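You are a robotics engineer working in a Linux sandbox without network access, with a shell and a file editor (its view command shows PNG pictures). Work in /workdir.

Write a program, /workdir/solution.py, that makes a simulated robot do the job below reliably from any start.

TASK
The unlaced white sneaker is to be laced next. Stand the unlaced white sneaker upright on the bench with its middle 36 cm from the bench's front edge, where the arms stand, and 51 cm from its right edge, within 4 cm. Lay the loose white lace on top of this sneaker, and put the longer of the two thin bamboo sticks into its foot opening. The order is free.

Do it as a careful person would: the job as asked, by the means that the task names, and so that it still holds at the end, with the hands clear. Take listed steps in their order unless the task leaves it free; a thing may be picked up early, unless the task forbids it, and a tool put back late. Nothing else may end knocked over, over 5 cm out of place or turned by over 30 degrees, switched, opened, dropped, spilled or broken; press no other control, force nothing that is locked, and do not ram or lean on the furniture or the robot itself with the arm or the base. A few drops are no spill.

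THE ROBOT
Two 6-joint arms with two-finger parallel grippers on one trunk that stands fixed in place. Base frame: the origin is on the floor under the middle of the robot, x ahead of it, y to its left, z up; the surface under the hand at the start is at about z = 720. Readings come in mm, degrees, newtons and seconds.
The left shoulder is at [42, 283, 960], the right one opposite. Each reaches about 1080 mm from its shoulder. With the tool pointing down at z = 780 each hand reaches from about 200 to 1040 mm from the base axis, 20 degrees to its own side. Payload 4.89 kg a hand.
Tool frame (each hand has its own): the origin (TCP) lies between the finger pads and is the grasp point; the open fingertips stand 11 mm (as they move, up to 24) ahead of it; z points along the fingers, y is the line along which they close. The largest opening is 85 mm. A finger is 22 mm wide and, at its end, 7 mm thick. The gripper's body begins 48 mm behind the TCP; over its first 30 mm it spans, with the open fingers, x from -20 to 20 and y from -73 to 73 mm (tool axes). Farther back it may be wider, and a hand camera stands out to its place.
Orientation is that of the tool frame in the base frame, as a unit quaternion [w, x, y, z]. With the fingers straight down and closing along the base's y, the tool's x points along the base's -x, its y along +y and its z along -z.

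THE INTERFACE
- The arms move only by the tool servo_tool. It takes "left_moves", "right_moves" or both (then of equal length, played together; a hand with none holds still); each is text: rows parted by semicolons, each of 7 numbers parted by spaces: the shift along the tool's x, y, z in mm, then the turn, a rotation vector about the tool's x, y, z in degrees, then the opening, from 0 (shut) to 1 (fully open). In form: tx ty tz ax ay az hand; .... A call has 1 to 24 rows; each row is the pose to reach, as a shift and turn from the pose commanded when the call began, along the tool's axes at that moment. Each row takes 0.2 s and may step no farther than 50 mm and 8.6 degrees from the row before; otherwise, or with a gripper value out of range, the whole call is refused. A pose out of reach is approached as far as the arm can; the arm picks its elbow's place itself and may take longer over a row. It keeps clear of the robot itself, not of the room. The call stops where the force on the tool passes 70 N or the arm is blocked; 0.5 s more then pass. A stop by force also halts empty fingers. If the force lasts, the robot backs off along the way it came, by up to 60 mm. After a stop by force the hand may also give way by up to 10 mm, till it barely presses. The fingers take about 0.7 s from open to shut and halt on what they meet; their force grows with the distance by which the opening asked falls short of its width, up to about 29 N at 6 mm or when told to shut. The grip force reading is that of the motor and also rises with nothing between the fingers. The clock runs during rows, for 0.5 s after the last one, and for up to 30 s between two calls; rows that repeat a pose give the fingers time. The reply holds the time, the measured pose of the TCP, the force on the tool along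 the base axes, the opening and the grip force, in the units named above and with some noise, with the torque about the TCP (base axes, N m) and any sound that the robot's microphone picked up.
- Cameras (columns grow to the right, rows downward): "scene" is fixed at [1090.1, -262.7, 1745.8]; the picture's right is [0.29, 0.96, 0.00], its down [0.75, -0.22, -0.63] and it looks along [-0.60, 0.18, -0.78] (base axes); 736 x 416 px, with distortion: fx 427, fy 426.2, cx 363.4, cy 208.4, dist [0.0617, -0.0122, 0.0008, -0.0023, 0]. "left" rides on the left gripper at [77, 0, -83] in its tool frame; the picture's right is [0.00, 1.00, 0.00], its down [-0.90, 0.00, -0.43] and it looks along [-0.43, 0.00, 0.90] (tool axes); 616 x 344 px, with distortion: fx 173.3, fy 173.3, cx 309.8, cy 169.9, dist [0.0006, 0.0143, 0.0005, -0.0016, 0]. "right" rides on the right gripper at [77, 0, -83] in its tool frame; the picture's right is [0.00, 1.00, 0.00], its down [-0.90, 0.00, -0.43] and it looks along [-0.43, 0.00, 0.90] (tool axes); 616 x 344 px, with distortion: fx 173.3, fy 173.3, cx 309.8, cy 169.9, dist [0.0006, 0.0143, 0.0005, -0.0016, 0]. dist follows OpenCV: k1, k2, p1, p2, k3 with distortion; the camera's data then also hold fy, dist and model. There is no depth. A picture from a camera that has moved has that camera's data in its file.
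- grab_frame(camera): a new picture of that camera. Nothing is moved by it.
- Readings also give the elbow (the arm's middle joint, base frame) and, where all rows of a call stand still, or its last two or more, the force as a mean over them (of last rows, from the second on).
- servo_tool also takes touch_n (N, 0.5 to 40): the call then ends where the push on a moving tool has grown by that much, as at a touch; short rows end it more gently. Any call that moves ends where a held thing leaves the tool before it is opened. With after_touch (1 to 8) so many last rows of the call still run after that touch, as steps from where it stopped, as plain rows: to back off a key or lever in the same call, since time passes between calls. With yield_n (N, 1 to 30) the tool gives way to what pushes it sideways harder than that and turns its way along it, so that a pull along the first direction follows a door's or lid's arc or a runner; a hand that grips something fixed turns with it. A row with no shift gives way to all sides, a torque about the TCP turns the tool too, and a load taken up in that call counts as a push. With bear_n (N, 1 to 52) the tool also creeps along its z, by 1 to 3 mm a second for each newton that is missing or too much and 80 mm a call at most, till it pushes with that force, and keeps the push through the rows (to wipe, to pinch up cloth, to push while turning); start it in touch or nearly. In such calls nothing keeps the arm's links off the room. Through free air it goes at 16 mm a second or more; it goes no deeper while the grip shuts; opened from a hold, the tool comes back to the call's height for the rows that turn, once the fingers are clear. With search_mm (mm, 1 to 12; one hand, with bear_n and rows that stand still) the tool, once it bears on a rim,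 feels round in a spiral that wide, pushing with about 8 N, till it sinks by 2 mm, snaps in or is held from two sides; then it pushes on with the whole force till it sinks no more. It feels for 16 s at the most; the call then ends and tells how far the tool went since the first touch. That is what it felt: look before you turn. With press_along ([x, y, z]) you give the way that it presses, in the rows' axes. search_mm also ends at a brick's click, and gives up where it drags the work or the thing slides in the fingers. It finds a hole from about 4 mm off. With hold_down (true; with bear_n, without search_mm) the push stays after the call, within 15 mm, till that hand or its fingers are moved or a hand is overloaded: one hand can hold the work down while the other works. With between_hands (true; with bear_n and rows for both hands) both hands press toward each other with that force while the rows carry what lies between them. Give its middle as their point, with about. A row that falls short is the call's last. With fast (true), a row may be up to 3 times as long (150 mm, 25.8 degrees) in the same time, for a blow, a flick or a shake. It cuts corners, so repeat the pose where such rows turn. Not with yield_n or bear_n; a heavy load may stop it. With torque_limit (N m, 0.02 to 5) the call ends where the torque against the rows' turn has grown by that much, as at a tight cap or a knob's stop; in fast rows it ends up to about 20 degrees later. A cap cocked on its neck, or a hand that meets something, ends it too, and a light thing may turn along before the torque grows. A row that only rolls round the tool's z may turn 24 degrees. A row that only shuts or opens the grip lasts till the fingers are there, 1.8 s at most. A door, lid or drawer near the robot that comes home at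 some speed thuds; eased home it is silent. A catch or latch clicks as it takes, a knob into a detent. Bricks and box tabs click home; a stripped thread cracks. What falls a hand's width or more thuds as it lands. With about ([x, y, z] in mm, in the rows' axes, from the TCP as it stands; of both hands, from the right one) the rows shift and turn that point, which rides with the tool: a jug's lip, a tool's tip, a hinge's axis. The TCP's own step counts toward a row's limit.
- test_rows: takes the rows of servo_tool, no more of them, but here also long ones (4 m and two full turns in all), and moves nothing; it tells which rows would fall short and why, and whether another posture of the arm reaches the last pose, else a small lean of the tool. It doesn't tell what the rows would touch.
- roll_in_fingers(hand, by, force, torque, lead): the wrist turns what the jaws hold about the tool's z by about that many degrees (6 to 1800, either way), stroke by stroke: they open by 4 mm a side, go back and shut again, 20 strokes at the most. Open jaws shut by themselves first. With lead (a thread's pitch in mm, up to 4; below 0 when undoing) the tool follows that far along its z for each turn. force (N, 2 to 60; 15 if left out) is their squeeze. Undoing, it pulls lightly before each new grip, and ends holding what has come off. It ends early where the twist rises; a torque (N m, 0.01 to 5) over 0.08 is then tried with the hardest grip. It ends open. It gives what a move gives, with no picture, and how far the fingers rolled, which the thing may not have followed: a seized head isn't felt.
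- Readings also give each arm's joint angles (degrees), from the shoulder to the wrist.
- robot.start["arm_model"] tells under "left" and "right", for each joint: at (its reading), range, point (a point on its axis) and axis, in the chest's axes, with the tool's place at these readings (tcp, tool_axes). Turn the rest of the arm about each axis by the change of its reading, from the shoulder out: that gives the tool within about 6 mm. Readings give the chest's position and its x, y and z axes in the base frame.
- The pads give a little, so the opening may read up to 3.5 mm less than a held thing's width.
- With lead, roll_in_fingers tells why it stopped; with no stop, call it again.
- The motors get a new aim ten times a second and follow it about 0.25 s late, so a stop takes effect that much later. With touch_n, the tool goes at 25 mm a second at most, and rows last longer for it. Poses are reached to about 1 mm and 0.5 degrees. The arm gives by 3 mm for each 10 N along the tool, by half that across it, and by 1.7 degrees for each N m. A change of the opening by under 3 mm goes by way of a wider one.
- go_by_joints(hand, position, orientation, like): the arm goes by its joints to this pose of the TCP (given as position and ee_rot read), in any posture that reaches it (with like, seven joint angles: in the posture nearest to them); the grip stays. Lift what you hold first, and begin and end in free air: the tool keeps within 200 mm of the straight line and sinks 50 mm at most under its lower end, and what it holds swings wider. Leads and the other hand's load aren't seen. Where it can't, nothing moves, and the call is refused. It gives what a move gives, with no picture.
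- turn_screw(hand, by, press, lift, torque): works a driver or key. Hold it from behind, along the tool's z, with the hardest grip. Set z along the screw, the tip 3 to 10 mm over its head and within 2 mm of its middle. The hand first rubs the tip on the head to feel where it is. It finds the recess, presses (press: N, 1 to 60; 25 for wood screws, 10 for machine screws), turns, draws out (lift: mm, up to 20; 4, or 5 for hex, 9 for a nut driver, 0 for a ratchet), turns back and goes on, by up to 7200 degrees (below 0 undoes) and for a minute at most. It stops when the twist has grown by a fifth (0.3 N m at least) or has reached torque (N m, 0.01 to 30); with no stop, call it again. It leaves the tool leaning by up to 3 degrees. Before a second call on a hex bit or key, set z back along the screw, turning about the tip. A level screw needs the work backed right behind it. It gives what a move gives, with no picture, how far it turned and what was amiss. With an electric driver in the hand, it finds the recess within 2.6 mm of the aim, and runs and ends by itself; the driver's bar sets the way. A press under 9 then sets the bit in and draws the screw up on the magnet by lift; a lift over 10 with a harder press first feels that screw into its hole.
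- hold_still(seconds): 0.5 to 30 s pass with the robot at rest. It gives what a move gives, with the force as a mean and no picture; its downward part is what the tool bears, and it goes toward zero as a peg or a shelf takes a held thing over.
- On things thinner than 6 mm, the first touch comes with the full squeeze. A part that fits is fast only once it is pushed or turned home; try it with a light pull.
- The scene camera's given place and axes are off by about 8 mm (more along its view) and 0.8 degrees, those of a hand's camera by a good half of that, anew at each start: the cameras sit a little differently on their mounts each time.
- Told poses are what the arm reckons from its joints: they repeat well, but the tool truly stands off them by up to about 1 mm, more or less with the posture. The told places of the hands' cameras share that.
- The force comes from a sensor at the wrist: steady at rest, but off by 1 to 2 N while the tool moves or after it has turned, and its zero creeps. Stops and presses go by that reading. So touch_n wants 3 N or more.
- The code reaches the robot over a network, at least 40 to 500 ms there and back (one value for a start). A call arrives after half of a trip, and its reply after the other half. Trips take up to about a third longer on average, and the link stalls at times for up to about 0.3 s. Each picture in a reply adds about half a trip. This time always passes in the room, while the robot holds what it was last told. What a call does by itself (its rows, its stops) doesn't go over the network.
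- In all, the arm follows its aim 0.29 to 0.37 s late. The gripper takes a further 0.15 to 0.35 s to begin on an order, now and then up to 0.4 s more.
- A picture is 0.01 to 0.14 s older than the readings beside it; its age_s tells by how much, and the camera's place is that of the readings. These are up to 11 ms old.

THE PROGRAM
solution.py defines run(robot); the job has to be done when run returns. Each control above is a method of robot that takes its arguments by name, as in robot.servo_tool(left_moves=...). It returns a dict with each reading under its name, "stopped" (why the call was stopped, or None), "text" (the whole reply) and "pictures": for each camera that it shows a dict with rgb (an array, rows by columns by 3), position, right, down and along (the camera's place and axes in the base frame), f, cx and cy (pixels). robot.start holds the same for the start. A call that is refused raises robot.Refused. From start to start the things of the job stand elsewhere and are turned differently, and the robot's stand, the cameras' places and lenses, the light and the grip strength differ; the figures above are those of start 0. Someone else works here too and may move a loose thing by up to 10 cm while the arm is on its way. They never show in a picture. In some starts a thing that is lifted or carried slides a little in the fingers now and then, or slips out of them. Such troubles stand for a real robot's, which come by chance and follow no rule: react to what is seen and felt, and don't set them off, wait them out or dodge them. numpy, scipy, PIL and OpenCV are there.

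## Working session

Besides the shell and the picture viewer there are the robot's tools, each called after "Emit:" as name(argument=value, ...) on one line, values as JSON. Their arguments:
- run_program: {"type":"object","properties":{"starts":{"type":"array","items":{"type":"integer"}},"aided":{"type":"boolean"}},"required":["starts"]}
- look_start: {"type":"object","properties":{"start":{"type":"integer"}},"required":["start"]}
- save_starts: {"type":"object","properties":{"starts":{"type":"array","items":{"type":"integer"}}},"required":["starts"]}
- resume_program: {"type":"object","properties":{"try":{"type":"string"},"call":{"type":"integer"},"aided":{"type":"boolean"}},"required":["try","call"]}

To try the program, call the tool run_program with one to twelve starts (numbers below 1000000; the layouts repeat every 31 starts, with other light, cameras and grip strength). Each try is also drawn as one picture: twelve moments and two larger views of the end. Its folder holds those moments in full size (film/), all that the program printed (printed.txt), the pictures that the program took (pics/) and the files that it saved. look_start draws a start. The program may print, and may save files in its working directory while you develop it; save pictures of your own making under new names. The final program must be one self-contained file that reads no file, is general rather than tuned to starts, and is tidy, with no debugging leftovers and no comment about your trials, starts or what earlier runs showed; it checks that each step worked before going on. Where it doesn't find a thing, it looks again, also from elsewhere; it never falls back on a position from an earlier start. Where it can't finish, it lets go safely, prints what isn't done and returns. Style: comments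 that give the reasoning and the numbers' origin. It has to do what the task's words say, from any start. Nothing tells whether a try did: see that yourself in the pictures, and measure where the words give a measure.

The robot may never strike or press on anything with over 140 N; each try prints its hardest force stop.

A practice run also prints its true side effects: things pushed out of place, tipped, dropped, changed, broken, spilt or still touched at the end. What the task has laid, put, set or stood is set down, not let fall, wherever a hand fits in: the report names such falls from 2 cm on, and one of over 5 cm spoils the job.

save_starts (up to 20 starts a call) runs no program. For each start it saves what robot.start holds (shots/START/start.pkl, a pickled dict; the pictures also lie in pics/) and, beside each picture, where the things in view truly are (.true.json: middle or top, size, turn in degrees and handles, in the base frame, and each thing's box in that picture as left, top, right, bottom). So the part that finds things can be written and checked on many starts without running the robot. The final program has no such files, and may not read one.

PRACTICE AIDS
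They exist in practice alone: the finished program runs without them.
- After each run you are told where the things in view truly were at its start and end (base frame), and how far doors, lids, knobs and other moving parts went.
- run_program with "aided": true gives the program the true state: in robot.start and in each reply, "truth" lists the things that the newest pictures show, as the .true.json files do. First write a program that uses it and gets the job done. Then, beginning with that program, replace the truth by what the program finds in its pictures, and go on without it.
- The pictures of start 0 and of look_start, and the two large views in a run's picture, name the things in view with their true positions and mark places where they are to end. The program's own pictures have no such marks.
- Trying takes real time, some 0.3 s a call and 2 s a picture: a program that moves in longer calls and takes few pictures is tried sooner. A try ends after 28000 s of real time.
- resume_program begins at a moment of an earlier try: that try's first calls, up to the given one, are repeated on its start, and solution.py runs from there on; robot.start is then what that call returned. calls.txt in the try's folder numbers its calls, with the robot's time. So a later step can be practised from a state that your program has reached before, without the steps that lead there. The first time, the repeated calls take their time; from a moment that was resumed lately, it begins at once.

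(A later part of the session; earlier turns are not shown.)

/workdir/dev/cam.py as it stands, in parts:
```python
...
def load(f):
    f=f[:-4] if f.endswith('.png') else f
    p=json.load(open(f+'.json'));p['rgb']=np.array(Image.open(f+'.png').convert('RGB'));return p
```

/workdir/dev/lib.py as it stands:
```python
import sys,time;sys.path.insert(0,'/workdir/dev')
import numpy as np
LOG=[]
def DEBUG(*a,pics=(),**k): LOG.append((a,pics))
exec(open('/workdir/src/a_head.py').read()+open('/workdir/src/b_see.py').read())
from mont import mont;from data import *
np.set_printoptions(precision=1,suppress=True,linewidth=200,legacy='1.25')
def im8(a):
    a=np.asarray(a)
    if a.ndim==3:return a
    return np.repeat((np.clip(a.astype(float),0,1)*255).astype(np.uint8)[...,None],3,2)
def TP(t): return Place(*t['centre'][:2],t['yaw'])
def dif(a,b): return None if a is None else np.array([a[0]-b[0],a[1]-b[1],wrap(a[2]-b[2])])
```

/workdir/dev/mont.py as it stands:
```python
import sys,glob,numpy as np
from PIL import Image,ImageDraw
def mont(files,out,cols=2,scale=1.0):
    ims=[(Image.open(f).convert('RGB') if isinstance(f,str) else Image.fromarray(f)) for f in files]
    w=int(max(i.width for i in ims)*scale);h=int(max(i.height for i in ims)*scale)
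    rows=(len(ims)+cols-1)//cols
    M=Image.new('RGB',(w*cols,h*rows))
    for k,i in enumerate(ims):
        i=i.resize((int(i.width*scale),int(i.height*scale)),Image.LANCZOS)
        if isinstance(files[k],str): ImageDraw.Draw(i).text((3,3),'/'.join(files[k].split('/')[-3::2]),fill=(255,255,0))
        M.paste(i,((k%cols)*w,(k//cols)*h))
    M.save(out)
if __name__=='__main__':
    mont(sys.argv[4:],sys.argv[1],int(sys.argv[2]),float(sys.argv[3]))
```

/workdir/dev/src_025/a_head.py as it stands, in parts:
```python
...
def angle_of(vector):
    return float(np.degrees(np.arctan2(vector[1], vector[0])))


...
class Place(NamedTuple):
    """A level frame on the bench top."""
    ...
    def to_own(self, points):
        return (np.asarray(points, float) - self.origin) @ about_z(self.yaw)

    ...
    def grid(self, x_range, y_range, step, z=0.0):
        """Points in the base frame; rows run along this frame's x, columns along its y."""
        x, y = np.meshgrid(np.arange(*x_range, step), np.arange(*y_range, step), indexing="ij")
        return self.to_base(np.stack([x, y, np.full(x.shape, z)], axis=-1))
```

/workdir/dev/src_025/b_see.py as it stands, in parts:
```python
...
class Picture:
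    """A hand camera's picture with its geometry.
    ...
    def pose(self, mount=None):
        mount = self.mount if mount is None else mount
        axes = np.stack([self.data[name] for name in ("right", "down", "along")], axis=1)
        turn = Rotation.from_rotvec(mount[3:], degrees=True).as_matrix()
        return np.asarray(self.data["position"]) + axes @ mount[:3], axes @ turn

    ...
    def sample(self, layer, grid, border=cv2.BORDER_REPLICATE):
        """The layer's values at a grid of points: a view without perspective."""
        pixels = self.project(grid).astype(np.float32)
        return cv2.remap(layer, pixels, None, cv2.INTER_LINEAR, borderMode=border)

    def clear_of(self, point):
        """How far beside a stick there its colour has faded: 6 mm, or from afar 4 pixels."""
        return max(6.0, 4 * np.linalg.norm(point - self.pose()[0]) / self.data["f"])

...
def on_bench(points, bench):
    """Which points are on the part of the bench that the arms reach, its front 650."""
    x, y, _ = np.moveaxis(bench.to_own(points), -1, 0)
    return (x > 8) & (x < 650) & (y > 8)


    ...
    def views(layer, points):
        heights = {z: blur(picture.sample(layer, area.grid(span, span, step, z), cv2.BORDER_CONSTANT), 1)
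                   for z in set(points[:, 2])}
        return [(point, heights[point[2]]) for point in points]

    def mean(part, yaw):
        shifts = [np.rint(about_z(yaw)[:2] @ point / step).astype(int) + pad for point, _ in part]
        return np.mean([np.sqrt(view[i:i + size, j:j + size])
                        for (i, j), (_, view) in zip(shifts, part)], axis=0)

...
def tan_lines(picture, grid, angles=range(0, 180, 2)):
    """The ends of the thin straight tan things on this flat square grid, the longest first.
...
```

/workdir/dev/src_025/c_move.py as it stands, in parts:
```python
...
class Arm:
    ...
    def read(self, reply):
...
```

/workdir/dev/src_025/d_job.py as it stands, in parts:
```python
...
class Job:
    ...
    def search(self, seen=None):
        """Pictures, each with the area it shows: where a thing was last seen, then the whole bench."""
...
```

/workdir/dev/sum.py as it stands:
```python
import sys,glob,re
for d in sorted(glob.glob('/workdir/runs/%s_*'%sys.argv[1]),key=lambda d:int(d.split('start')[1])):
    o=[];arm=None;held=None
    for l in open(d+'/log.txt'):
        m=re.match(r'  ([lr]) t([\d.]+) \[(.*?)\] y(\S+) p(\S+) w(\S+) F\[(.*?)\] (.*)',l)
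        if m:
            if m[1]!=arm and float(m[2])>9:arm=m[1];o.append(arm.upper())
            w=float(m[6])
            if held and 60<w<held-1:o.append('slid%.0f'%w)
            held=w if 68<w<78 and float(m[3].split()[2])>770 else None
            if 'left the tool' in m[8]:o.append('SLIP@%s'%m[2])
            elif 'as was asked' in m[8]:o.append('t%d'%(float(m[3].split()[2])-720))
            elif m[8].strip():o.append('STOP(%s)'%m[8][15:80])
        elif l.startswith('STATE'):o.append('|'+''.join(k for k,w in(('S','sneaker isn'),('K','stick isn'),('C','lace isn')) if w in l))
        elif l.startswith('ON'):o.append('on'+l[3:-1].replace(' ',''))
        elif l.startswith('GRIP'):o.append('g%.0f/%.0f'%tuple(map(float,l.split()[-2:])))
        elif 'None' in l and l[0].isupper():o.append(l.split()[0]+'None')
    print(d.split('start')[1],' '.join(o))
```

Emit:
run_program(starts=[63,65,66,68,69,70,71,72,75,79,81,93])

```text
start 63: the program ran to its end; ended at 376 s after 212 calls; force stops 0; side effects: none; picture: runs/026_start63/film.png
truly, at the start (base frame, mm): unlaced white sneaker middle [288.0, 253.0, 773.0], turned 47.0 degrees; workbench top [485.0, 30.0, 720.0], turned -90.0 degrees; white lace middle [301.0, -207.0, 727.0]; bamboo lacing stick middle [520.0, 175.0, 722.0], turned 65.0 degrees; black canvas shoe middle [707.0, 18.0, 764.0], turned 169.0 degrees; cream polishing rag middle [672.0, -83.0, 726.0], its own corners [[593.0, -57.0, 723.0], [595.0, -58.0, 729.0], [744.0, -47.0, 729.0], [742.0, -44.0, 723.0]], 55% lying open; striped lace middle [629.0, 347.0, 750.0]; black canvas shoe middle [769.0, 110.0, 764.0], turned -6.0 degrees; white sneaker middle [641.0, 295.0, 773.0], turned -54.0 degrees; beige skate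 shoe middle [900.0, 475.0, 867.0], turned 19.0 degrees; beige skate shoe middle [880.0, 507.0, 777.0], turned 13.0 degrees
truly, at the end (base frame, mm): unlaced white sneaker middle [479.0, -67.0, 773.0], turned 90.0 degrees; workbench top [485.0, 30.0, 720.0], turned -90.0 degrees; white lace middle [481.0, -41.0, 804.0]; bamboo lacing stick middle [520.0, 175.0, 722.0], turned 65.0 degrees; cream polishing rag middle [672.0, -83.0, 726.0], its own corners [[593.0, -57.0, 723.0], [595.0, -58.0, 729.0], [744.0, -47.0, 729.0], [742.0, -44.0, 723.0]], 55% lying open; black canvas shoe middle [707.0, 18.0, 764.0], turned 169.0 degrees; shoe cleaner spray trigger middle [459.0, -481.0, 900.0], turned to -0.0 degrees (shut 0.0, open 20.0)
truly, parts that move: shoe cleaner spray trigger turns from 0 (shut) to 20 (open) degrees: -0 at the start, -0 to -0 on the way, -0 at the end
The longer stick wasn't found.
Not finished: the stick isn't in the foot opening.
rounds 5

start 65: the program ran to its end; ended at 202 s after 121 calls; force stops 0; side effects: none; picture: runs/026_start65/film.png
truly, at the start (base frame, mm): unlaced white sneaker middle [326.0, 31.0, 773.0], turned 91.0 degrees; workbench top [485.0, -70.0, 720.0], turned -90.0 degrees; white lace middle [301.0, -307.0, 727.0]; bamboo lacing stick middle [520.0, 75.0, 722.0], turned 65.0 degrees; shoe cleaner spray trigger middle [459.0, -581.0, 900.0], turned to -0.0 degrees (shut 0.0, open 20.0); white sneaker middle [641.0, 195.0, 773.0], turned -54.0 degrees; striped lace middle [629.0, 247.0, 750.0]; cream polishing rag middle [672.0, -183.0, 726.0], its own corners [[593.0, -157.0, 723.0], [595.0, -158.0, 729.0], [744.0, -147.0, 729.0], [742.0, -144.0, 723.0]], 55% lying open
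truly, at the end (base frame, mm): unlaced white sneaker middle [487.0, -164.0, 773.0], turned 90.0 degrees; workbench top [485.0, -70.0, 720.0], turned -90.0 degrees; white lace middle [485.0, -145.0, 803.0]; bamboo lacing stick middle [490.0, -237.0, 792.0], turned 91.0 degrees; cream polishing rag middle [672.0, -183.0, 726.0], its own corners [[593.0, -157.0, 723.0], [595.0, -158.0, 729.0], [744.0, -147.0, 729.0], [742.0, -144.0, 723.0]], 55% lying open; black canvas shoe middle [707.0, -82.0, 764.0], turned 169.0 degrees; shoe cleaner spray trigger middle [459.0, -581.0, 900.0], turned to -0.0 degrees (shut 0.0, open 20.0)
truly, parts that move: shoe cleaner spray trigger turns from 0 (shut) to 20 (open) degrees: -0 at the start, -0 to -0 on the way, -0 at the end
Done: the sneaker stands at its place, with the stick in it and the lace on top.
rounds 5

start 66: the program ran to its end; ended at 217 s after 116 calls; force stops 0; side effects: none; picture: runs/026_start66/film.png
truly, at the start (base frame, mm): unlaced white sneaker middle [458.0, 27.0, 773.0], turned 93.0 degrees; workbench top [585.0, -20.0, 720.0], turned -90.0 degrees; white lace middle [401.0, -257.0, 727.0]; bamboo lacing stick middle [620.0, 125.0, 722.0], turned 65.0 degrees; shoe cleaner spray trigger middle [559.0, -531.0, 900.0], turned to -0.0 degrees (shut 0.0, open 20.0); white sneaker middle [741.0, 245.0, 773.0], turned -54.0 degrees; striped lace middle [729.0, 297.0, 750.0]
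truly, at the end (base frame, mm): unlaced white sneaker middle [590.0, -117.0, 773.0], turned 89.0 degrees; workbench top [585.0, -20.0, 720.0], turned -90.0 degrees; white lace middle [596.0, -91.0, 803.0]; bamboo lacing stick middle [592.0, -191.0, 793.0], turned 90.0 degrees; cream polishing rag middle [772.0, -133.0, 726.0], its own corners [[693.0, -107.0, 723.0], [695.0, -108.0, 729.0], [844.0, -97.0, 729.0], [842.0, -94.0, 723.0]], 55% lying open; black canvas shoe middle [807.0, -32.0, 764.0], turned 169.0 degrees; shoe cleaner spray trigger middle [559.0, -531.0, 900.0], turned to -0.0 degrees (shut 0.0, open 20.0)
truly, parts that move: shoe cleaner spray trigger turns from 0 (shut) to 20 (open) degrees: -0 at the start, -0 to -0 on the way, -0 at the end
Done: the sneaker stands at its place, with the stick in it and the lace on top.
rounds 5

start 68: the program ran to its end; ended at 181 s after 96 calls; force stops 0; side effects: none; picture: runs/026_start68/film.png
truly, at the start (base frame, mm): unlaced white sneaker middle [427.0, 23.0, 773.0], turned 90.0 degrees; workbench top [485.0, -20.0, 720.0], turned -90.0 degrees; white lace middle [301.0, -257.0, 727.0]; bamboo lacing stick middle [520.0, 125.0, 722.0], turned 65.0 degrees; shoe cleaner spray trigger middle [459.0, -531.0, 900.0], turned to -0.0 degrees (shut 0.0, open 20.0); white sneaker middle [641.0, 245.0, 773.0], turned -54.0 degrees; striped lace middle [629.0, 297.0, 750.0]; black canvas shoe middle [768.0, 60.0, 764.0], turned -6.0 degrees; black canvas shoe middle [707.0, -32.0, 764.0], turned 169.0 degrees; brown dusting brush middle [655.0, -385.0, 737.0], turned -2.0 degrees; blue palm brush middle [799.0, 232.0, 735.0], turned -65.0 degrees; black lace middle [831.0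, 161.0, 742.0]; shoe cleaner spray middle [470.0, -560.0, 832.0], turned -70.0 degrees; sponge middle [500.0, -450.0, 736.0]; black lace middle [837.0, 176.0, 730.0]; pale buffing brush middle [595.0, -510.0, 737.0], turned -95.0 degrees
truly, at the end (base frame, mm): unlaced white sneaker middle [476.0, -120.0, 773.0], turned 90.0 degrees; workbench top [485.0, -20.0, 720.0], turned -90.0 degrees; white lace middle [481.0, -96.0, 804.0]; bamboo lacing stick middle [479.0, -196.0, 793.0], turned 91.0 degrees; cream polishing rag middle [672.0, -133.0, 726.0], its own corners [[593.0, -107.0, 723.0], [595.0, -108.0, 729.0], [744.0, -97.0, 729.0], [742.0, -94.0, 723.0]], 55% lying open; black canvas shoe middle [707.0, -32.0, 764.0], turned 169.0 degrees; shoe cleaner spray trigger middle [459.0, -531.0, 900.0], turned to -0.0 degrees (shut 0.0, open 20.0)
truly, parts that move: shoe cleaner spray trigger turns from 0 (shut) to 20 (open) degrees: -0 at the start, -0 to -0 on the way, -0 at the end
Done: the sneaker stands at its place, with the stick in it and the lace on top.
rounds 4

start 69: the program ran to its end; ended at 363 s after 198 calls; force stops 0; side effects: none; picture: runs/026_start69/film.png
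truly, at the start (base frame, mm): unlaced white sneaker middle [357.0, 151.0, 773.0], turned 93.0 degrees; workbench top [535.0, 30.0, 720.0], turned -90.0 degrees; white lace middle [351.0, -207.0, 727.0]; bamboo lacing stick middle [570.0, 175.0, 722.0], turned 65.0 degrees; striped lace middle [679.0, 347.0, 750.0]; white sneaker middle [691.0, 295.0, 773.0], turned -54.0 degrees; shoe cleaner spray trigger middle [510.0, -481.0, 900.0], turned to -0.0 degrees (shut 0.0, open 20.0); beige skate shoe middle [950.0, 475.0, 867.0], turned 19.0 degrees; blue palm brush middle [849.0, 282.0, 735.0], turned -65.0 degrees; orange-heeled running shoe middle [991.0, 388.0, 849.0], turned 11.0 degrees; beige skate shoe middle [930.0, 507.0, 777.0], turned 13.0 degrees
truly, at the end (base frame, mm): unlaced white sneaker middle [529.0, -66.0, 773.0], turned 90.0 degrees; workbench top [535.0, 30.0, 720.0], turned -90.0 degrees; white lace middle [534.0, -41.0, 804.0]; bamboo lacing stick middle [570.0, 175.0, 722.0], turned 65.0 degrees; cream polishing rag middle [722.0, -83.0, 726.0], its own corners [[643.0, -57.0, 723.0], [645.0, -58.0, 729.0], [794.0, -46.0, 729.0], [792.0, -44.0, 723.0]], 55% lying open; black canvas shoe middle [757.0, 19.0, 764.0], turned 169.0 degrees; shoe cleaner spray trigger middle [510.0, -481.0, 900.0], turned to -0.0 degrees (shut 0.0, open 20.0)
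truly, parts that move: shoe cleaner spray trigger turns from 0 (shut) to 20 (open) degrees: -0 at the start, -0 to -0 on the way, -0 at the end
The longer stick wasn't found.
Not finished: the stick isn't in the foot opening.
rounds 5

start 70: the program ran to its end; ended at 284 s after 145 calls; force stops 0; side effects: none; picture: runs/026_start70/film.png
truly, at the start (base frame, mm): unlaced white sneaker middle [389.0, 47.0, 773.0], turned 139.0 degrees; workbench top [585.0, -20.0, 720.0], turned -90.0 degrees; white lace middle [401.0, -257.0, 727.0]; bamboo lacing stick middle [620.0, 125.0, 722.0], turned 65.0 degrees; shoe cleaner spray trigger middle [559.0, -531.0, 900.0], turned to -0.0 degrees (shut 0.0, open 20.0); cream polishing rag middle [772.0, -133.0, 726.0], its own corners [[693.0, -107.0, 723.0], [695.0, -108.0, 729.0], [844.0, -97.0, 729.0], [842.0, -94.0, 723.0]], 55% lying open; sponge middle [600.0, -450.0, 736.0]; brown dusting brush middle [755.0, -385.0, 737.0], turned -2.0 degrees; black canvas shoe middle [807.0, -32.0, 764.0], turned 169.0 degrees; shoe cleaner spray middle [570.0, -560.0, 832.0], turned -70.0 degrees; white sneaker middle [741.0, 245.0, 773.0], turned -54.0 degrees; pale buffing brush middle [695.0, -510.0, 737.0], turned -95.0 degrees; striped lace middle [729.0, 297.0, 750.0]
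truly, at the end (base frame, mm): unlaced white sneaker middle [576.0, -116.0, 773.0], turned 93.0 degrees; workbench top [585.0, -20.0, 720.0], turned -90.0 degrees; white lace middle [584.0, -92.0, 810.0]; bamboo lacing stick middle [578.0, -180.0, 789.0], turned -87.0 degrees; cream polishing rag middle [772.0, -133.0, 726.0], its own corners [[693.0, -107.0, 723.0], [695.0, -108.0, 729.0], [844.0, -97.0, 729.0], [842.0, -94.0, 723.0]], 55% lying open; black canvas shoe middle [807.0, -32.0, 764.0], turned 169.0 degrees; shoe cleaner spray trigger middle [559.0, -531.0, 900.0], turned to -0.0 degrees (shut 0.0, open 20.0)
truly, parts that move: shoe cleaner spray trigger turns from 0 (shut) to 20 (open) degrees: -0 at the start, -0 to -0 on the way, -0 at the end
Done: the sneaker stands at its place, with the stick in it and the lace on top.
rounds 5

start 71: the program ran to its end; ended at 201 s after 105 calls; force stops 0; side effects: none; picture: runs/026_start71/film.png
truly, at the start (base frame, mm): unlaced white sneaker middle [344.0, 171.0, 773.0], turned 137.0 degrees; workbench top [535.0, -20.0, 720.0], turned -90.0 degrees; white lace middle [351.0, -257.0, 727.0]; bamboo lacing stick middle [570.0, 125.0, 722.0], turned 65.0 degrees; striped lace middle [679.0, 297.0, 750.0]; white sneaker middle [691.0, 245.0, 773.0], turned -54.0 degrees; beige skate shoe middle [950.0, 425.0, 867.0], turned 19.0 degrees; cream polishing rag middle [722.0, -133.0, 726.0], its own corners [[643.0, -107.0, 723.0], [645.0, -108.0, 729.0], [794.0, -97.0, 729.0], [792.0, -94.0, 723.0]], 55% lying open; shoe cleaner spray trigger middle [509.0, -531.0, 900.0], turned to -0.0 degrees (shut 0.0, open 20.0); beige skate shoe middle [930.0, 457.0, 777.0],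 turned 13.0 degrees; black canvas shoe middle [757.0, -32.0, 764.0], turned 169.0 degrees; brown dusting brush middle [705.0, -385.0, 737.0], turned -2.0 degrees; sponge middle [550.0, -450.0, 736.0]; orange-heeled running shoe middle [991.0, 338.0, 849.0], turned 11.0 degrees; blue palm brush middle [849.0, 232.0, 735.0], turned -65.0 degrees; orange-heeled running shoe middle [955.0, 372.0, 771.0], turned 7.0 degrees
truly, at the end (base frame, mm): unlaced white sneaker middle [531.0, -119.0, 773.0], turned 90.0 degrees; workbench top [535.0, -20.0, 720.0], turned -90.0 degrees; white lace middle [533.0, -92.0, 802.0]; bamboo lacing stick middle [535.0, -191.0, 792.0], turned 92.0 degrees; cream polishing rag middle [722.0, -133.0, 726.0], its own corners [[643.0, -107.0, 723.0], [645.0, -108.0, 729.0], [794.0, -97.0, 729.0], [792.0, -94.0, 723.0]], 55% lying open; black canvas shoe middle [757.0, -32.0, 764.0], turned 169.0 degrees; shoe cleaner spray trigger middle [509.0, -531.0, 900.0], turned to -0.0 degrees (shut 0.0, open 20.0)
truly, parts that move: shoe cleaner spray trigger turns from 0 (shut) to 20 (open) degrees: -0 at the start, -0 to -0 on the way, -0 at the end
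Done: the sneaker stands at its place, with the stick in it and the lace on top.
rounds 4

start 72: the program ran to its end; ended at 229 s after 121 calls; force stops 0; side effects: none; picture: runs/026_start72/film.png
truly, at the start (base frame, mm): unlaced white sneaker middle [322.0, 104.0, 773.0], turned -90.0 degrees; workbench top [635.0, -20.0, 720.0], turned -90.0 degrees; white lace middle [451.0, -257.0, 727.0]; bamboo lacing stick middle [670.0, 125.0, 722.0], turned 65.0 degrees; shoe cleaner spray trigger middle [609.0, -531.0, 900.0], turned to -0.0 degrees (shut 0.0, open 20.0); cream polishing rag middle [822.0, -133.0, 726.0], its own corners [[743.0, -107.0, 723.0], [745.0, -108.0, 729.0], [894.0, -97.0, 729.0], [892.0, -94.0, 723.0]], 55% lying open; sponge middle [650.0, -450.0, 736.0]
truly, at the end (base frame, mm): unlaced white sneaker middle [629.0, -115.0, 773.0], turned 89.0 degrees; white lace middle [635.0, -90.0, 803.0]; bamboo lacing stick middle [630.0, -189.0, 792.0], turned 90.0 degrees; cream polishing rag middle [822.0, -133.0, 726.0], its own corners [[743.0, -107.0, 723.0], [745.0, -108.0, 729.0], [894.0, -97.0, 729.0], [892.0, -94.0, 723.0]], 55% lying open; black canvas shoe middle [857.0, -32.0, 764.0], turned 169.0 degrees; shoe cleaner spray trigger middle [609.0, -531.0, 900.0], turned to -0.0 degrees (shut 0.0, open 20.0)
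truly, parts that move: shoe cleaner spray trigger turns from 0 (shut) to 20 (open) degrees: -0 at the start, -0 to -0 on the way, -0 at the end
Done: the sneaker stands at its place, with the stick in it and the lace on top.
rounds 5

start 75: the program ran to its end; ended at 193 s after 96 calls; force stops 0; side effects: none; picture: runs/026_start75/film.png
truly, at the start (base frame, mm): unlaced white sneaker middle [242.0, 34.0, 773.0], turned 87.0 degrees; workbench top [535.0, -20.0, 720.0], turned -90.0 degrees; white lace middle [351.0, -257.0, 727.0]; bamboo lacing stick middle [570.0, 125.0, 722.0], turned 65.0 degrees; shoe cleaner spray trigger middle [510.0, -531.0, 900.0], turned to -0.0 degrees (shut 0.0, open 20.0); striped lace middle [679.0, 297.0, 750.0]; white sneaker middle [691.0, 245.0, 773.0], turned -54.0 degrees; blue palm brush middle [849.0, 232.0, 735.0], turned -65.0 degrees; shoe cleaner spray middle [520.0, -560.0, 832.0], turned -70.0 degrees; sponge middle [550.0, -450.0, 736.0]; beige skate shoe middle [950.0, 425.0, 867.0], turned 19.0 degrees; black canvas shoe middle [818.0, 60.0, 764.0], turned -6.0 degrees
truly, at the end (base frame, mm): unlaced white sneaker middle [531.0, -112.0, 773.0], turned 90.0 degrees; workbench top [535.0, -20.0, 720.0], turned -90.0 degrees; white lace middle [535.0, -91.0, 804.0]; bamboo lacing stick middle [533.0, -185.0, 792.0], turned 91.0 degrees; cream polishing rag middle [722.0, -133.0, 726.0], its own corners [[643.0, -107.0, 723.0], [645.0, -108.0, 729.0], [794.0, -96.0, 729.0], [792.0, -94.0, 723.0]], 55% lying open; black canvas shoe middle [757.0, -31.0, 764.0], turned 169.0 degrees; shoe cleaner spray trigger middle [510.0, -531.0, 900.0], turned to -0.0 degrees (shut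 0.0, open 20.0)
truly, parts that move: shoe cleaner spray trigger turns from 0 (shut) to 20 (open) degrees: -0 at the start, -0 to -0 on the way, -0 at the end
Done: the sneaker stands at its place, with the stick in it and the lace on top.
rounds 4

start 79: the program ran to its end; ended at 264 s after 134 calls; force stops 0; side effects: none; picture: runs/026_start79/film.png
truly, at the start (base frame, mm): unlaced white sneaker middle [336.0, 35.0, 773.0], turned 179.0 degrees; workbench top [535.0, -70.0, 720.0], turned -90.0 degrees; white lace middle [351.0, -307.0, 727.0]; bamboo lacing stick middle [570.0, 75.0, 722.0], turned 65.0 degrees; white sneaker middle [691.0, 195.0, 773.0], turned -54.0 degrees; striped lace middle [679.0, 247.0, 750.0]; shoe cleaner spray trigger middle [509.0, -581.0, 900.0], turned to -0.0 degrees (shut 0.0, open 20.0); black canvas shoe middle [818.0, 10.0, 764.0], turned -6.0 degrees; black canvas shoe middle [757.0, -82.0, 764.0], turned 169.0 degrees; cream polishing rag middle [722.0, -183.0, 726.0], its own corners [[643.0, -157.0, 723.0], [645.0, -158.0, 729.0], [794.0, -147.0, 729.0], [792.0, -144.0, 723.0]], 55% lying open; brown dusting brush middle [705.0, -435.0, 737.0], turned -2.0 degrees; blue palm brush middle [849.0, 182.0, 735.0], turned -65.0 degrees; sponge middle [550.0, -500.0, 736.0]
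truly, at the end (base frame, mm): unlaced white sneaker middle [529.0, -171.0, 773.0], turned 90.0 degrees; workbench top [535.0, -70.0, 720.0], turned -90.0 degrees; white lace middle [534.0, -145.0, 803.0]; bamboo lacing stick middle [535.0, -249.0, 794.0], turned 90.0 degrees; cream polishing rag middle [722.0, -183.0, 726.0], its own corners [[643.0, -157.0, 723.0], [645.0, -158.0, 729.0], [794.0, -147.0, 729.0], [792.0, -144.0, 723.0]], 55% lying open; black canvas shoe middle [757.0, -82.0, 764.0], turned 169.0 degrees; shoe cleaner spray trigger middle [509.0, -581.0, 900.0], turned to -0.0 degrees (shut 0.0, open 20.0)
truly, parts that move: shoe cleaner spray trigger turns from 0 (shut) to 20 (open) degrees: -0 at the start, -0 to -0 on the way, -0 at the end
Done: the sneaker stands at its place, with the stick in it and the lace on top.
rounds 6

start 81: the program ran to its end; ended at 202 s after 104 calls; force stops 0; side effects: none; picture: runs/026_start81/film.png
truly, at the start (base frame, mm): unlaced white sneaker middle [311.0, 166.0, 773.0], turned -166.0 degrees; workbench top [485.0, -20.0, 720.0], turned -90.0 degrees; white lace middle [301.0, -258.0, 727.0]; bamboo lacing stick middle [520.0, 125.0, 722.0], turned 65.0 degrees; striped lace middle [628.0, 297.0, 750.0]; white sneaker middle [640.0, 245.0, 773.0], turned -54.0 degrees; shoe cleaner spray trigger middle [459.0, -531.0, 900.0], turned to -0.0 degrees (shut 0.0, open 20.0); beige skate shoe middle [899.0, 425.0, 867.0], turned 19.0 degrees; cream polishing rag middle [671.0, -133.0, 726.0], its own corners [[593.0, -107.0, 723.0], [595.0, -109.0, 729.0], [743.0, -97.0, 729.0], [741.0, -94.0, 723.0]], 55% lying open; brown dusting brush middle [655.0, -385.0,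 737.0], turned -2.0 degrees
truly, at the end (base frame, mm): unlaced white sneaker middle [480.0, -128.0, 773.0], turned 90.0 degrees; workbench top [485.0, -20.0, 720.0], turned -90.0 degrees; white lace middle [458.0, -97.0, 797.0]; bamboo lacing stick middle [481.0, -202.0, 793.0], turned 90.0 degrees; cream polishing rag middle [671.0, -133.0, 726.0], its own corners [[593.0, -107.0, 723.0], [595.0, -109.0, 729.0], [743.0, -97.0, 729.0], [741.0, -94.0, 723.0]], 55% lying open; black canvas shoe middle [706.0, -32.0, 764.0], turned 169.0 degrees; shoe cleaner spray trigger middle [459.0, -531.0, 900.0], turned to -0.0 degrees (shut 0.0, open 20.0)
truly, parts that move: shoe cleaner spray trigger turns from 0 (shut) to 20 (open) degrees: -0 at the start, -0 to -0 on the way, -0 at the end
Done: the sneaker stands at its place, with the stick in it and the lace on top.
rounds 4

start 93: the program ran to its end; ended at 518 s after 236 calls; force stops 0; side effects: none; picture: runs/026_start93/film.png
truly, at the start (base frame, mm): unlaced white sneaker middle [317.0, 56.0, 773.0], turned -42.0 degrees; workbench top [535.0, -20.0, 720.0], turned -90.0 degrees; white lace middle [351.0, -257.0, 727.0]; bamboo lacing stick middle [570.0, 125.0, 722.0], turned 65.0 degrees; striped lace middle [679.0, 297.0, 750.0]; white sneaker middle [691.0, 245.0, 773.0], turned -54.0 degrees; shoe cleaner spray trigger middle [509.0, -531.0, 900.0], turned to -0.0 degrees (shut 0.0, open 20.0); brown dusting brush middle [705.0, -385.0, 737.0], turned -2.0 degrees; cream polishing rag middle [722.0, -133.0, 726.0], its own corners [[643.0, -107.0, 723.0], [645.0, -108.0, 729.0], [794.0, -97.0, 729.0], [792.0, -94.0, 723.0]], 55% lying open; sponge middle [550.0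, -450.0, 736.0]; blue palm brush middle [849.0, 232.0, 735.0], turned -65.0 degrees; beige skate shoe middle [950.0, 425.0, 867.0], turned 19.0 degrees; black lace middle [881.0, 161.0, 742.0]; orange-heeled running shoe middle [991.0, 338.0, 849.0], turned 11.0 degrees; shoe cleaner spray middle [520.0, -560.0, 832.0], turned -70.0 degrees; black canvas shoe middle [818.0, 60.0, 764.0], turned -6.0 degrees
truly, at the end (base frame, mm): unlaced white sneaker middle [527.0, -119.0, 773.0], turned 89.0 degrees; workbench top [535.0, -20.0, 720.0], turned -90.0 degrees; white lace middle [532.0, -95.0, 804.0]; bamboo lacing stick middle [526.0, -191.0, 791.0], turned 89.0 degrees; cream polishing rag middle [722.0, -133.0, 726.0], its own corners [[643.0, -107.0, 723.0], [645.0, -108.0, 729.0], [794.0, -97.0, 729.0], [792.0, -94.0, 723.0]], 55% lying open; black canvas shoe middle [757.0, -32.0, 764.0], turned 169.0 degrees; shoe cleaner spray trigger middle [509.0, -531.0, 900.0], turned to -0.0 degrees (shut 0.0, open 20.0)
truly, parts that move: shoe cleaner spray trigger turns from 0 (shut) to 20 (open) degrees: -0 at the start, -0 to -0 on the way, -0 at the end
Done: the sneaker stands at its place, with the stick in it and the lace on top.
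rounds 11
```

```bash
cd /workdir; python3 dev/sum.py 026; for s in 63 69; do echo == $s; grep "PIC\|^line\|^STATE" runs/026_start$s/log.txt | cut -c1-110 | tr '\n' ' ' | cut -c1-2200; echo; done
cat > /tmp/t.py <<'E'
exec(open('/workdir/dev/lib.py').read())
import pickle
ims=[]
for st,c in((63,Place(520,175,65)),(69,Place(570,175,65))):
  V=pickle.load(open('/workdir/runs/026_start%d/views.pkl'%st,'rb'))
  L=open('/workdir/runs/026_start%d/log.txt'%st).read().split('STATE')
  k0=int([l for l in L[2].split('\n') if 'PIC' in l][0].split()[1]);print(k0)
  for k in range(k0,k0+6):
    p=Picture(*V[k]);g=c.grid((-130,130),(-80,80),1.,2.)
    ims.append(np.hstack([p.sample(V[k][0]['rgb'],g),im8(p.sample(p.yellow,g)*2+.2)]))
mont(ims,'/tmp/a.png',6,1)
E
python3 /tmp/t.py
```

```text
63 R L |SKC R on[0.022,0.022] |KC on[0.021,0.029] on[0.030,0.026] |SKC on[0.023,0.022] |KC g-30/0 g-30/0 t99 t99 on[0.260,0.212] |K
65 R |SKC t86 t77 t75 t68 t65 on[0.055,0.053] |SKC TRACKNone on[0.026,0.019] |KC g65/0 g65/0 t23 t23 on[0.020,0.025] |C g-30/15 g-30/15 t102 t101 on[0.395,0.227] |
66 R |SKC on[0.021,0.019] |KC g66/0 g66/0 t23 t23 SLIP@84.5 on[0.020,0.026] |KC g66/0 g66/0 t23 t23 on[0.023,0.020] |C g-30/0 g-30/0 t99 t99 on[0.304,0.161] |
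68 R |SKC on[0.029,0.018] |KC g65/0 g65/0 t24 t24 on[0.022,0.025] |C g-30/0 g-30/0 t101 t101 on[0.345,0.224] |
69 R |SKC TRACKNone on[0.031,0.023] |KC on[0.021,0.035] on[0.020,0.026] |SKC on[0.026,0.024] |KC g-30/0 g-30/0 t101 t101 on[0.291,0.223] |K
70 R |SKC slid66 SLIP@47.2 on[0.025,0.021] |KC g66/0 g66/0 t23 t23 SLIP@100.5 on[0.017,0.028] on[0.020,0.032] on[0.023,0.038] |KC g9/0 g9/0 t23 t23 on[0.015,0.024] |C g-30/0 g-30/0 t99 t99 on[0.210,0.068] |
71 R L |SKC R on[0.021,0.021] |KC g66/0 g66/0 t24 t24 on[0.024,0.025] |C g-30/0 g-30/0 t99 t99 on[0.272,0.188] |
72 R |SKC slid66 SLIP@38.9 on[0.020,0.016] |SKC on[0.021,0.020] |KC L g65/0 g65/0 t24 t24 R on[0.022,0.019] |C g-30/0 g-30/0 t100 t100 on[0.212,0.113] |
75 R |SKC on[0.026,0.024] |KC g65/0 g65/0 t23 t23 on[0.022,0.034] |C g-30/0 g-40/0 t99 t99 on[0.314,0.195] |
79 R |SKC slid66 SLIP@44.8 on[0.032,0.023] |SKC on[0.019,0.017] |KC g65/0 g65/0 t23 t23 SLIP@124.3 on[0.018,0.021] |KC g66/0 g66/0 t24 t24 on[0.017,0.026] |C g-30/0 g-30/0 t102 t101 on[0.205,0.100] |
81 R L |SKC R on[0.036,0.023] |KC g65/0 g65/0 t24 t24 on[0.023,0.026] |C g-30/0 g-30/0 t100 t100 on[0.160,0.085] |
93 R |SKC slid69 SLIP@46.4 t83 t81 t81 on[0.013,0.024] |SKC on[0.017,0.023] |KC g66/0 g65/0 t24 t24 SLIP@145.6 on[0.016,0.031] |KC g66/0 g65/0 t24 t24 SLIP@187.2 on[0.017,0.022] |KC g66/0 g66/0 t24 t24 SLIP@228.2 on[0.015,0.023] |KC g66/0 g66/0 t24 t24 SLIP@270.7 on[0.016,0.024] |KC g66/0 g66/0 t24 t24 SLIP@311.1 on[0.017,0.024] |KC g67/0 g67/0 t24 t24 SLIP@360.5 on[0.017,0.024] |KC g90/0 g90/0 t24 t24 on[0.019,0.027] |C g-30/0 g-30/0 t101 t101 on[0.304,0.155] |
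== 63
  PIC 0   PIC 1   PIC 2   PIC 3   PIC 4 STATE Place(x=287.352, y=249.795, yaw=47.402) ["the sneaker isn't at its place", "the stick isn't in the foot    PIC 5   PIC 6   PIC 7   PIC 8   PIC 9   PIC 10 STATE Place(x=479.277, y=-66.951, yaw=90.366) ["the stick isn't in the foot opening", "the lace isn't on the s   PIC 11 line [[481.8  94.1 722. ]  [551.4 247.  722. ]] 0.083 0.245   PIC 12 line [[483.2  96.3 722. ]  [555.1 253.1 722. ]] 0.411 0.312   PIC 13 line [[482.9  95.9 722. ]  [554.1 251.4 722. ]] 0.419 0.276 line [[658.9  79.3 722. ]  [821.   48.1 722. ]] 0.836 0.550   PIC 14   PIC 15 line [[483.3  95.9 722. ]  [553.9 250.  722. ]] 0.086 0.229   PIC 16 line [[483.   96.4 722. ]  [555.2 253.1 722. ]] 0.421 0.314   PIC 17 line [[481.8  95.8 722. ]  [553.5 252.6 722. ]] 0.738 0.284   PIC 18 line [[482.6  96.  722. ]  [555.3 254.1 722. ]] 0.112 0.264   PIC 19 line [[483.4  96.9 722. ]  [555.2 253.7 722. ]] 0.444 0.321   PIC 20   PIC 21 line [[483.3  97.6 722. ]  [553.9 251.7 722. ]] 0.085 0.224   PIC 22 line [[483.1  96.4 722. ]  [555.1 253.2 722. ]] 0.426 0.325   PIC 23 line [[482.4  94.  722. ]  [554.4 249.2 722. ]] 0.065 0.237   PIC 24 line [[482.5  95.2 722. ]  [554.7 251.8 722. ]] 0.406 0.317   PIC 25 line [[482.6  94.4 722. ]  [555.2 252.5 722. ]] 0.165 0.294   PIC 26 line [[483.3  96.9 722. ]  [554.9 252.2 722. ]] 0.428 0.324   PIC 27 line [[ 582.  -544.9  722. ]  [ 595.  -390.9  722. ]] 1.068 0.529   PIC 28 line [[482.5  96.9 722. ]  [554.4 250.4 722. ]] 0.074 0.244   PIC 29 line [[482.3  95.7 722. ]  [554.4 252.5 722. ]] 0.461 0.317   PIC 30   PIC 31   PIC 32   PIC 33   PIC 34 line [[482.9  95.3 722. ]  [554.9 252.1 722. ]] 0.152 0.340   PIC 35 line [[483.5  97.1 722. ]  [555.1 252.4 722. ]] 0.418 0.318   PIC 36 line [[483.   95.2 722. ]  [553.7 249.3 722.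 ]] 0.065 0.246   PIC 37 line [[483.4  97.1 722. ]  [555.  252.4 722. ]] 0.383 0.317   PIC 38 line [[483.   95.9 722. ]  [553.7 251.5 722. ]] 0.412 0.283 line [[657.4  79.6 722. ]  [819.5  48.3 722. ]] 0.843 0.628   PIC 39   PIC 40 line [[482.7  96.2 722. ]  [553.6 250.2 722. ]] 0.076 0.232   PIC 41 line [[483.2  96.3 722. ]  [554.5 251.8 722. ]] 0.407 0.320   PIC 42 line [[803.1  81.1 722. ]  [654.8 1

== 69
  PIC 0   PIC 1   PIC 2   PIC 3   PIC 4 STATE Place(x=357.974, y=151.355, yaw=92.891) ["the sneaker isn't at its place", "the stick isn't in the foot    PIC 5   PIC 6   PIC 7   PIC 8 STATE Place(x=531.125, y=-66.413, yaw=91.025) ["the stick isn't in the foot opening", "the lace isn't on the s   PIC 9 line [[534.7  94.6 722. ]  [603.2 246.4 722. ]] 0.081 0.272   PIC 10 line [[533.4  95.6 722. ]  [606.1 253.7 722. ]] 0.402 0.339   PIC 11 line [[533.7  94.  722. ]  [605.8 252.4 722. ]] 0.374 0.301 line [[710.8  78.7 722. ]  [875.7  46.8 722. ]] 0.821 0.669   PIC 12   PIC 13 line [[535.6  93.4 722. ]  [606.6 249.  722. ]] 0.078 0.263   PIC 14 line [[533.5  95.6 722. ]  [605.7 253.9 722. ]] 0.387 0.345   PIC 15 line [[533.4  95.2 722. ]  [604.8 252.2 722. ]] 0.795 0.317   PIC 16 line [[533.   94.4 722. ]  [605.2 252.7 722. ]] 0.112 0.289   PIC 17 line [[533.7  95.3 722. ]  [606.3 255.  722. ]] 0.393 0.341   PIC 18 line [[ 628.3 -525.9  722. ]  [ 639.7 -397.4  722. ]] 0.824 0.492   PIC 19 line [[534.4  94.  722. ]  [604.7 249.9 722. ]] 0.074 0.250   PIC 20 line [[533.6  95.5 722. ]  [605.8 253.9 722. ]] 0.376 0.344   PIC 21 line [[536.   95.8 722. ]  [609.5 253.5 722. ]] 0.080 0.267   PIC 22 line [[533.4  94.8 722. ]  [606.3 254.5 722. ]] 0.410 0.350   PIC 23 line [[534.5  95.4 722. ]  [605.1 251.1 722. ]] 0.125 0.306   PIC 24 line [[533.7  95.2 722. ]  [606.  253.5 722.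 ]] 0.393 0.336   PIC 25 line [[ 638.9 -536.3  722. ]  [ 651.6 -391.3  722. ]] 1.117 0.555   PIC 26 line [[536.   95.4 722. ]  [609.2 251.6 722. ]] 0.079 0.283   PIC 27 line [[533.5  95.2 722. ]  [606.2 254.9 722. ]] 0.406 0.349   PIC 28   PIC 29   PIC 30   PIC 31   PIC 32 line [[533.   94.2 722. ]  [606.2 253.7 722. ]] 0.151 0.367   PIC 33 line [[533.5  94.3 722. ]  [606.3 254.  722. ]] 0.341 0.342   PIC 34 line [[535.   94.5 722. ]  [605.4 248.7 722. ]] 0.077 0.269   PIC 35 line [[533.5  95.5 722. ]  [605.5 252.3 722. ]] 0.406 0.341   PIC 36 line [[533.7  94.  722. ]  [605.8 252.4 722. ]] 0.346 0.302 line [[710.7  78.3 722. ]  [872.6  46.2 722. ]] 0.828 0.599   PIC 37   PIC 38 line [[535.8  93.4 722. ]  [605.8 247.7 722. ]] 0.075 0.260   PIC 39 line [[533.3  94.9 722. ]  [605.7 253.1 722. ]] 0.397 0.

11
9
```

View /tmp/a.png

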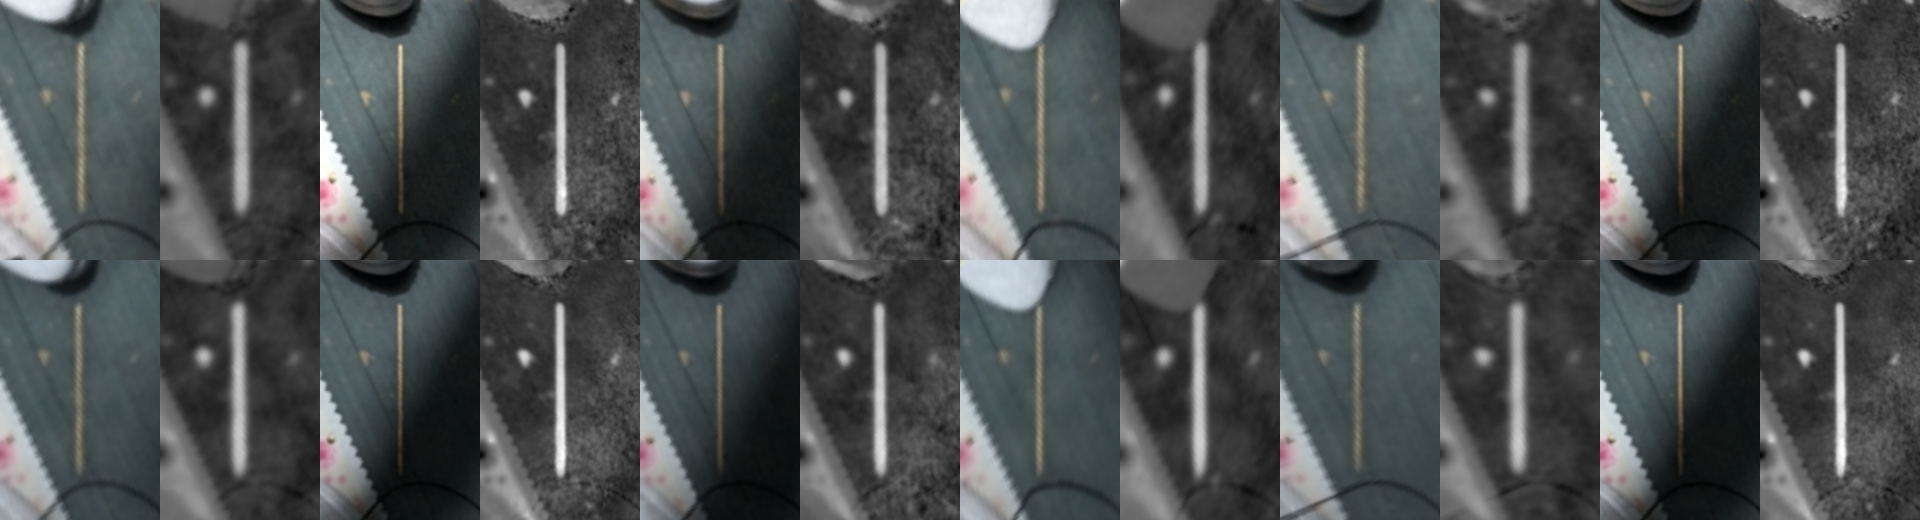

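```bash
cd /workdir; nproc; cat > dev/lines.py <<'E'
exec(open('/workdir/dev/lib.py').read())
import pickle,glob,re,collections
from multiprocessing import Pool
cv2.setNumThreads(1)
def one(d):
    try: V=pickle.load(open(d+'/views.pkl','rb'));L=open(d+'/log.txt').read()
    except Exception: return []
    m=re.search(r'BENCH Place\(.*?\) (Place\(.*?\))',L)
    bench=eval(m[1]) if m else Place(173.3,-629.2,0)
    if not m and 'start14' not in d: return []
    out=[];seen=[]
    for k,v in enumerate(V):
        p=Picture(*v);pos,ax=p.pose()
        if pos[1]<-450: continue
        key=np.r_[pos,ax[:,0]*200]
        if sum(np.linalg.norm(key-q)<25 for q in seen)>1: continue
        seen.append(key)
        far=pos[2]-720>370;r=380 if far else 200
        area=Place(*pos[:2])
        for ends in tan_lines(p,area.grid((-r,r),(-r,r),1.5,2.)):
            n=np.linalg.norm(ends[1]-ends[0])
            if not 95<n<215 or not on_bench(ends.mean(0),bench): continue
            aside=p.clear_of(ends.mean(0))
            pl=Place(*ends.mean(0)[:2],angle_of(ends[1]-ends[0]))
            strip=pl.grid((-70,70),(-2*aside,2.1*aside),aside/2,2.)
            out.append(dict(run=d.split('/')[-1],k=k,n=n,aside=aside,own=bench.to_own(ends.mean(0))[:2],yaw=pl.yaw%180,red=p.sample(p.red,strip),yellow=p.sample(p.yellow,strip),warmth=p.sample(p.warmth,strip),im=p.sample(v[0]['rgb'],pl.grid((-110,110),(-30,30),1.5,2.))))
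    return out
R=sum(Pool(8).map(one,sorted(glob.glob('/workdir/runs/0[2-9]*')+glob.glob('/workdir/runs/017*')),1),[])
pickle.dump(R,open('/tmp/lines.pkl','wb'));print(len(R))
E
time python3 dev/lines.py; grep -v "^cand\|^loops\|^room\|^line\|^ON\|^BARE\|PIC" runs/026_start65/log.txt | sed -n "/^STATE/,\$p" | sed -n 6,24p | cut -c1-90
```

```text
2
1020
  r t26.1 [330.6 -13.2 914.3] y-87 p0 w85.1 F[-0.9 -0.8 -0.8] 
TRACK Place(x=326.886, y=30.701, yaw=91.402)
  r t27.9 [328.6 -14.4 859.2] y-88 p-0 w85.1 F[-0.9 -0.9 -0.7] 
  r t31.2 [328.9 -14.2 806. ] y-88 p-0 w85.1 F[-0.2 -0.3 -0.3] stopped in row 13 (right ha
  r t32.6 [329.2 -14.5 797.7] y-88 p-0 w85.1 F[0.4 0.8 0.6] stopped in row 4 (right hand):
  r t33.7 [329.1 -13.5 795.1] y-88 p-0 w85.1 F[-0.2 -0.3 -0.8] stopped in row 3 (right han
  r t35.1 [328.7 -15.  788.8] y-88 p-0 w85.1 F[0.  0.5 0.3] stopped in row 4 (right hand):
  r t36.3 [328.5 -14.1 785.5] y-88 p-0 w85.1 F[-0.3 -0.3  0.1] stopped in row 2 (right han
  r t37.4 [328.3 -14.1 784.7] y-88 p-0 w85.1 F[-0.2 -0.1  0.7] 
  r t39.9 [328.2 -14.8 785.8] y-88 p-0 w67.1 F[-3.  -1.1  4.2] 
  r t41.8 [328.9 -14.  783.9] y-88 p-0 w85.1 F[-0.2  0.2  0.3] 
  r t43.9 [328.9 -14.6 910.1] y-88 p-0 w85.1 F[-0.2  0.  -0.7] 
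  r t46.6 [437.9 -58.2 941.1] y-35 p27 w85.1 F[-0.5  1.3  0.5] 
  r t50.0 [319.8  15.5 992.9] y35 p-17 w85.1 F[1.2 1.3 0.9] 
MEASURE [Place(x=319.245, y=100.156, yaw=97.515), Place(x=318.163, y=104.794, yaw=94.440)]
IN [-86.8 -32.5] [38.4 27. ] 32.0 0.083
STATE Place(x=318.163, y=104.794, yaw=94.440) ["the sneaker isn't at its place", "the stic
  r t52.6 [ 379.3 -104.3 1174.5] y0 p0 w85.1 F[0.3 0.9 0.9] 
TRACK None
real	3m3.437s
user	5m54.177s
sys	0m2.914s
```

```bash
cd /workdir; cat > /tmp/t.py <<'E'
exec(open('/workdir/dev/lib.py').read())
import pickle,collections
R=pickle.load(open('/tmp/lines.pkl','rb'))
R=[r for r in R if -1<(170-r['n'])/22<(2 if r['aside']>7 else 1)]
for r in R:
    red=r['red'];S=[0,1,2,6,7,8];x=np.array(S)-4
    r['un']=np.percentile(np.ptp(red[:,S],axis=1),40)
    v=red[:,S];r['det']=np.percentile(np.ptp(v-np.outer(v@x/(x@x),x),axis=1),40)
    r['col']=np.median(r['yellow'][:,4])
    r['sidew']=np.percentile(np.abs(r['warmth'][:,[0,1,7,8]]).max(1),40)
    r['sw']=np.percentile(np.maximum(r['warmth'][:,:2].mean(1),r['warmth'][:,7:].mean(1)),40)
    r['light']=np.percentile(red[:,4]-red[:,S].max(1),60)
    r['light2']=np.percentile(red[:,4]-red[:,[2,6]].max(1),60)
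    r['true']=r['own'][0]<450 and 350<r['own'][1]<900
T=[r for r in R if r['true']];F=[r for r in R if not r['true']]
print(len(T),len(F),collections.Counter(tuple((r['own']/40).round().astype(int)*40) for r in F))
np.set_printoptions(precision=2)
for f in('un','det','col','sidew','sw','light','light2'):
    print(f,'T',np.percentile([r[f] for r in T],[0,1,5,50,95,99,100]),'F',np.percentile([r[f] for r in F],[0,1,5,50,95,99,100]))
mont([r['im'] for r in sorted(T,key=lambda r:r['light'])[:20]]+[r['im'] for r in sorted(T,key=lambda r:-r['sw'])[:20]]+[r['im'] for r in sorted(F,key=lambda r:-r['light'])[:20]]+[r['im'] for r in sorted(F,key=lambda r:r['sw'])[:20]],'/tmp/a.png',20,1.6)
E
python3 /tmp/t.py
```

```text
387 109 Counter({(600, 640): 30, (560, 560): 21, (600, 560): 13, (320, 320): 7, (640, 720): 6, (560, 240): 6, (600, 680): 5, (520, 240): 5, (360, 360): 4, (440, 120): 3, (520, 120): 2, (640, 640): 2, (480, 120): 2, (560, 520): 1, (360, 40): 1, (560, 640): 1})
un T [0.05 0.06 0.06 0.12 0.79 0.99 1.16] F [0.04 0.04 0.15 0.79 1.97 2.58 2.64]
det T [0.03 0.04 0.04 0.07 0.44 0.58 0.93] F [0.03 0.03 0.05 0.41 1.27 2.18 2.22]
col T [0.04 0.14 0.19 0.26 0.37 0.42 0.46] F [0.14 0.15 0.2  0.53 0.94 0.99 1.01]
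sidew T [0.01 0.02 0.02 0.03 0.8  0.92 1.03] F [0.02 0.03 0.04 0.2  0.57 0.7  0.72]
sw T [-0.73 -0.55 -0.48  0.01  0.04  0.07  0.1 ] F [-0.71 -0.34 -0.03  0.19  0.54  0.69  0.7 ]
light T [-0.22 -0.17  0.11  0.44  0.71  0.86  1.02] F [-1.07 -1.04 -0.85 -0.16  0.53  0.57  0.62]
light2 T [-0.16 -0.05  0.34  0.52  0.89  1.03  1.33] F [-1.07 -1.03 -0.81 -0.11  0.63  0.75  0.77]
```

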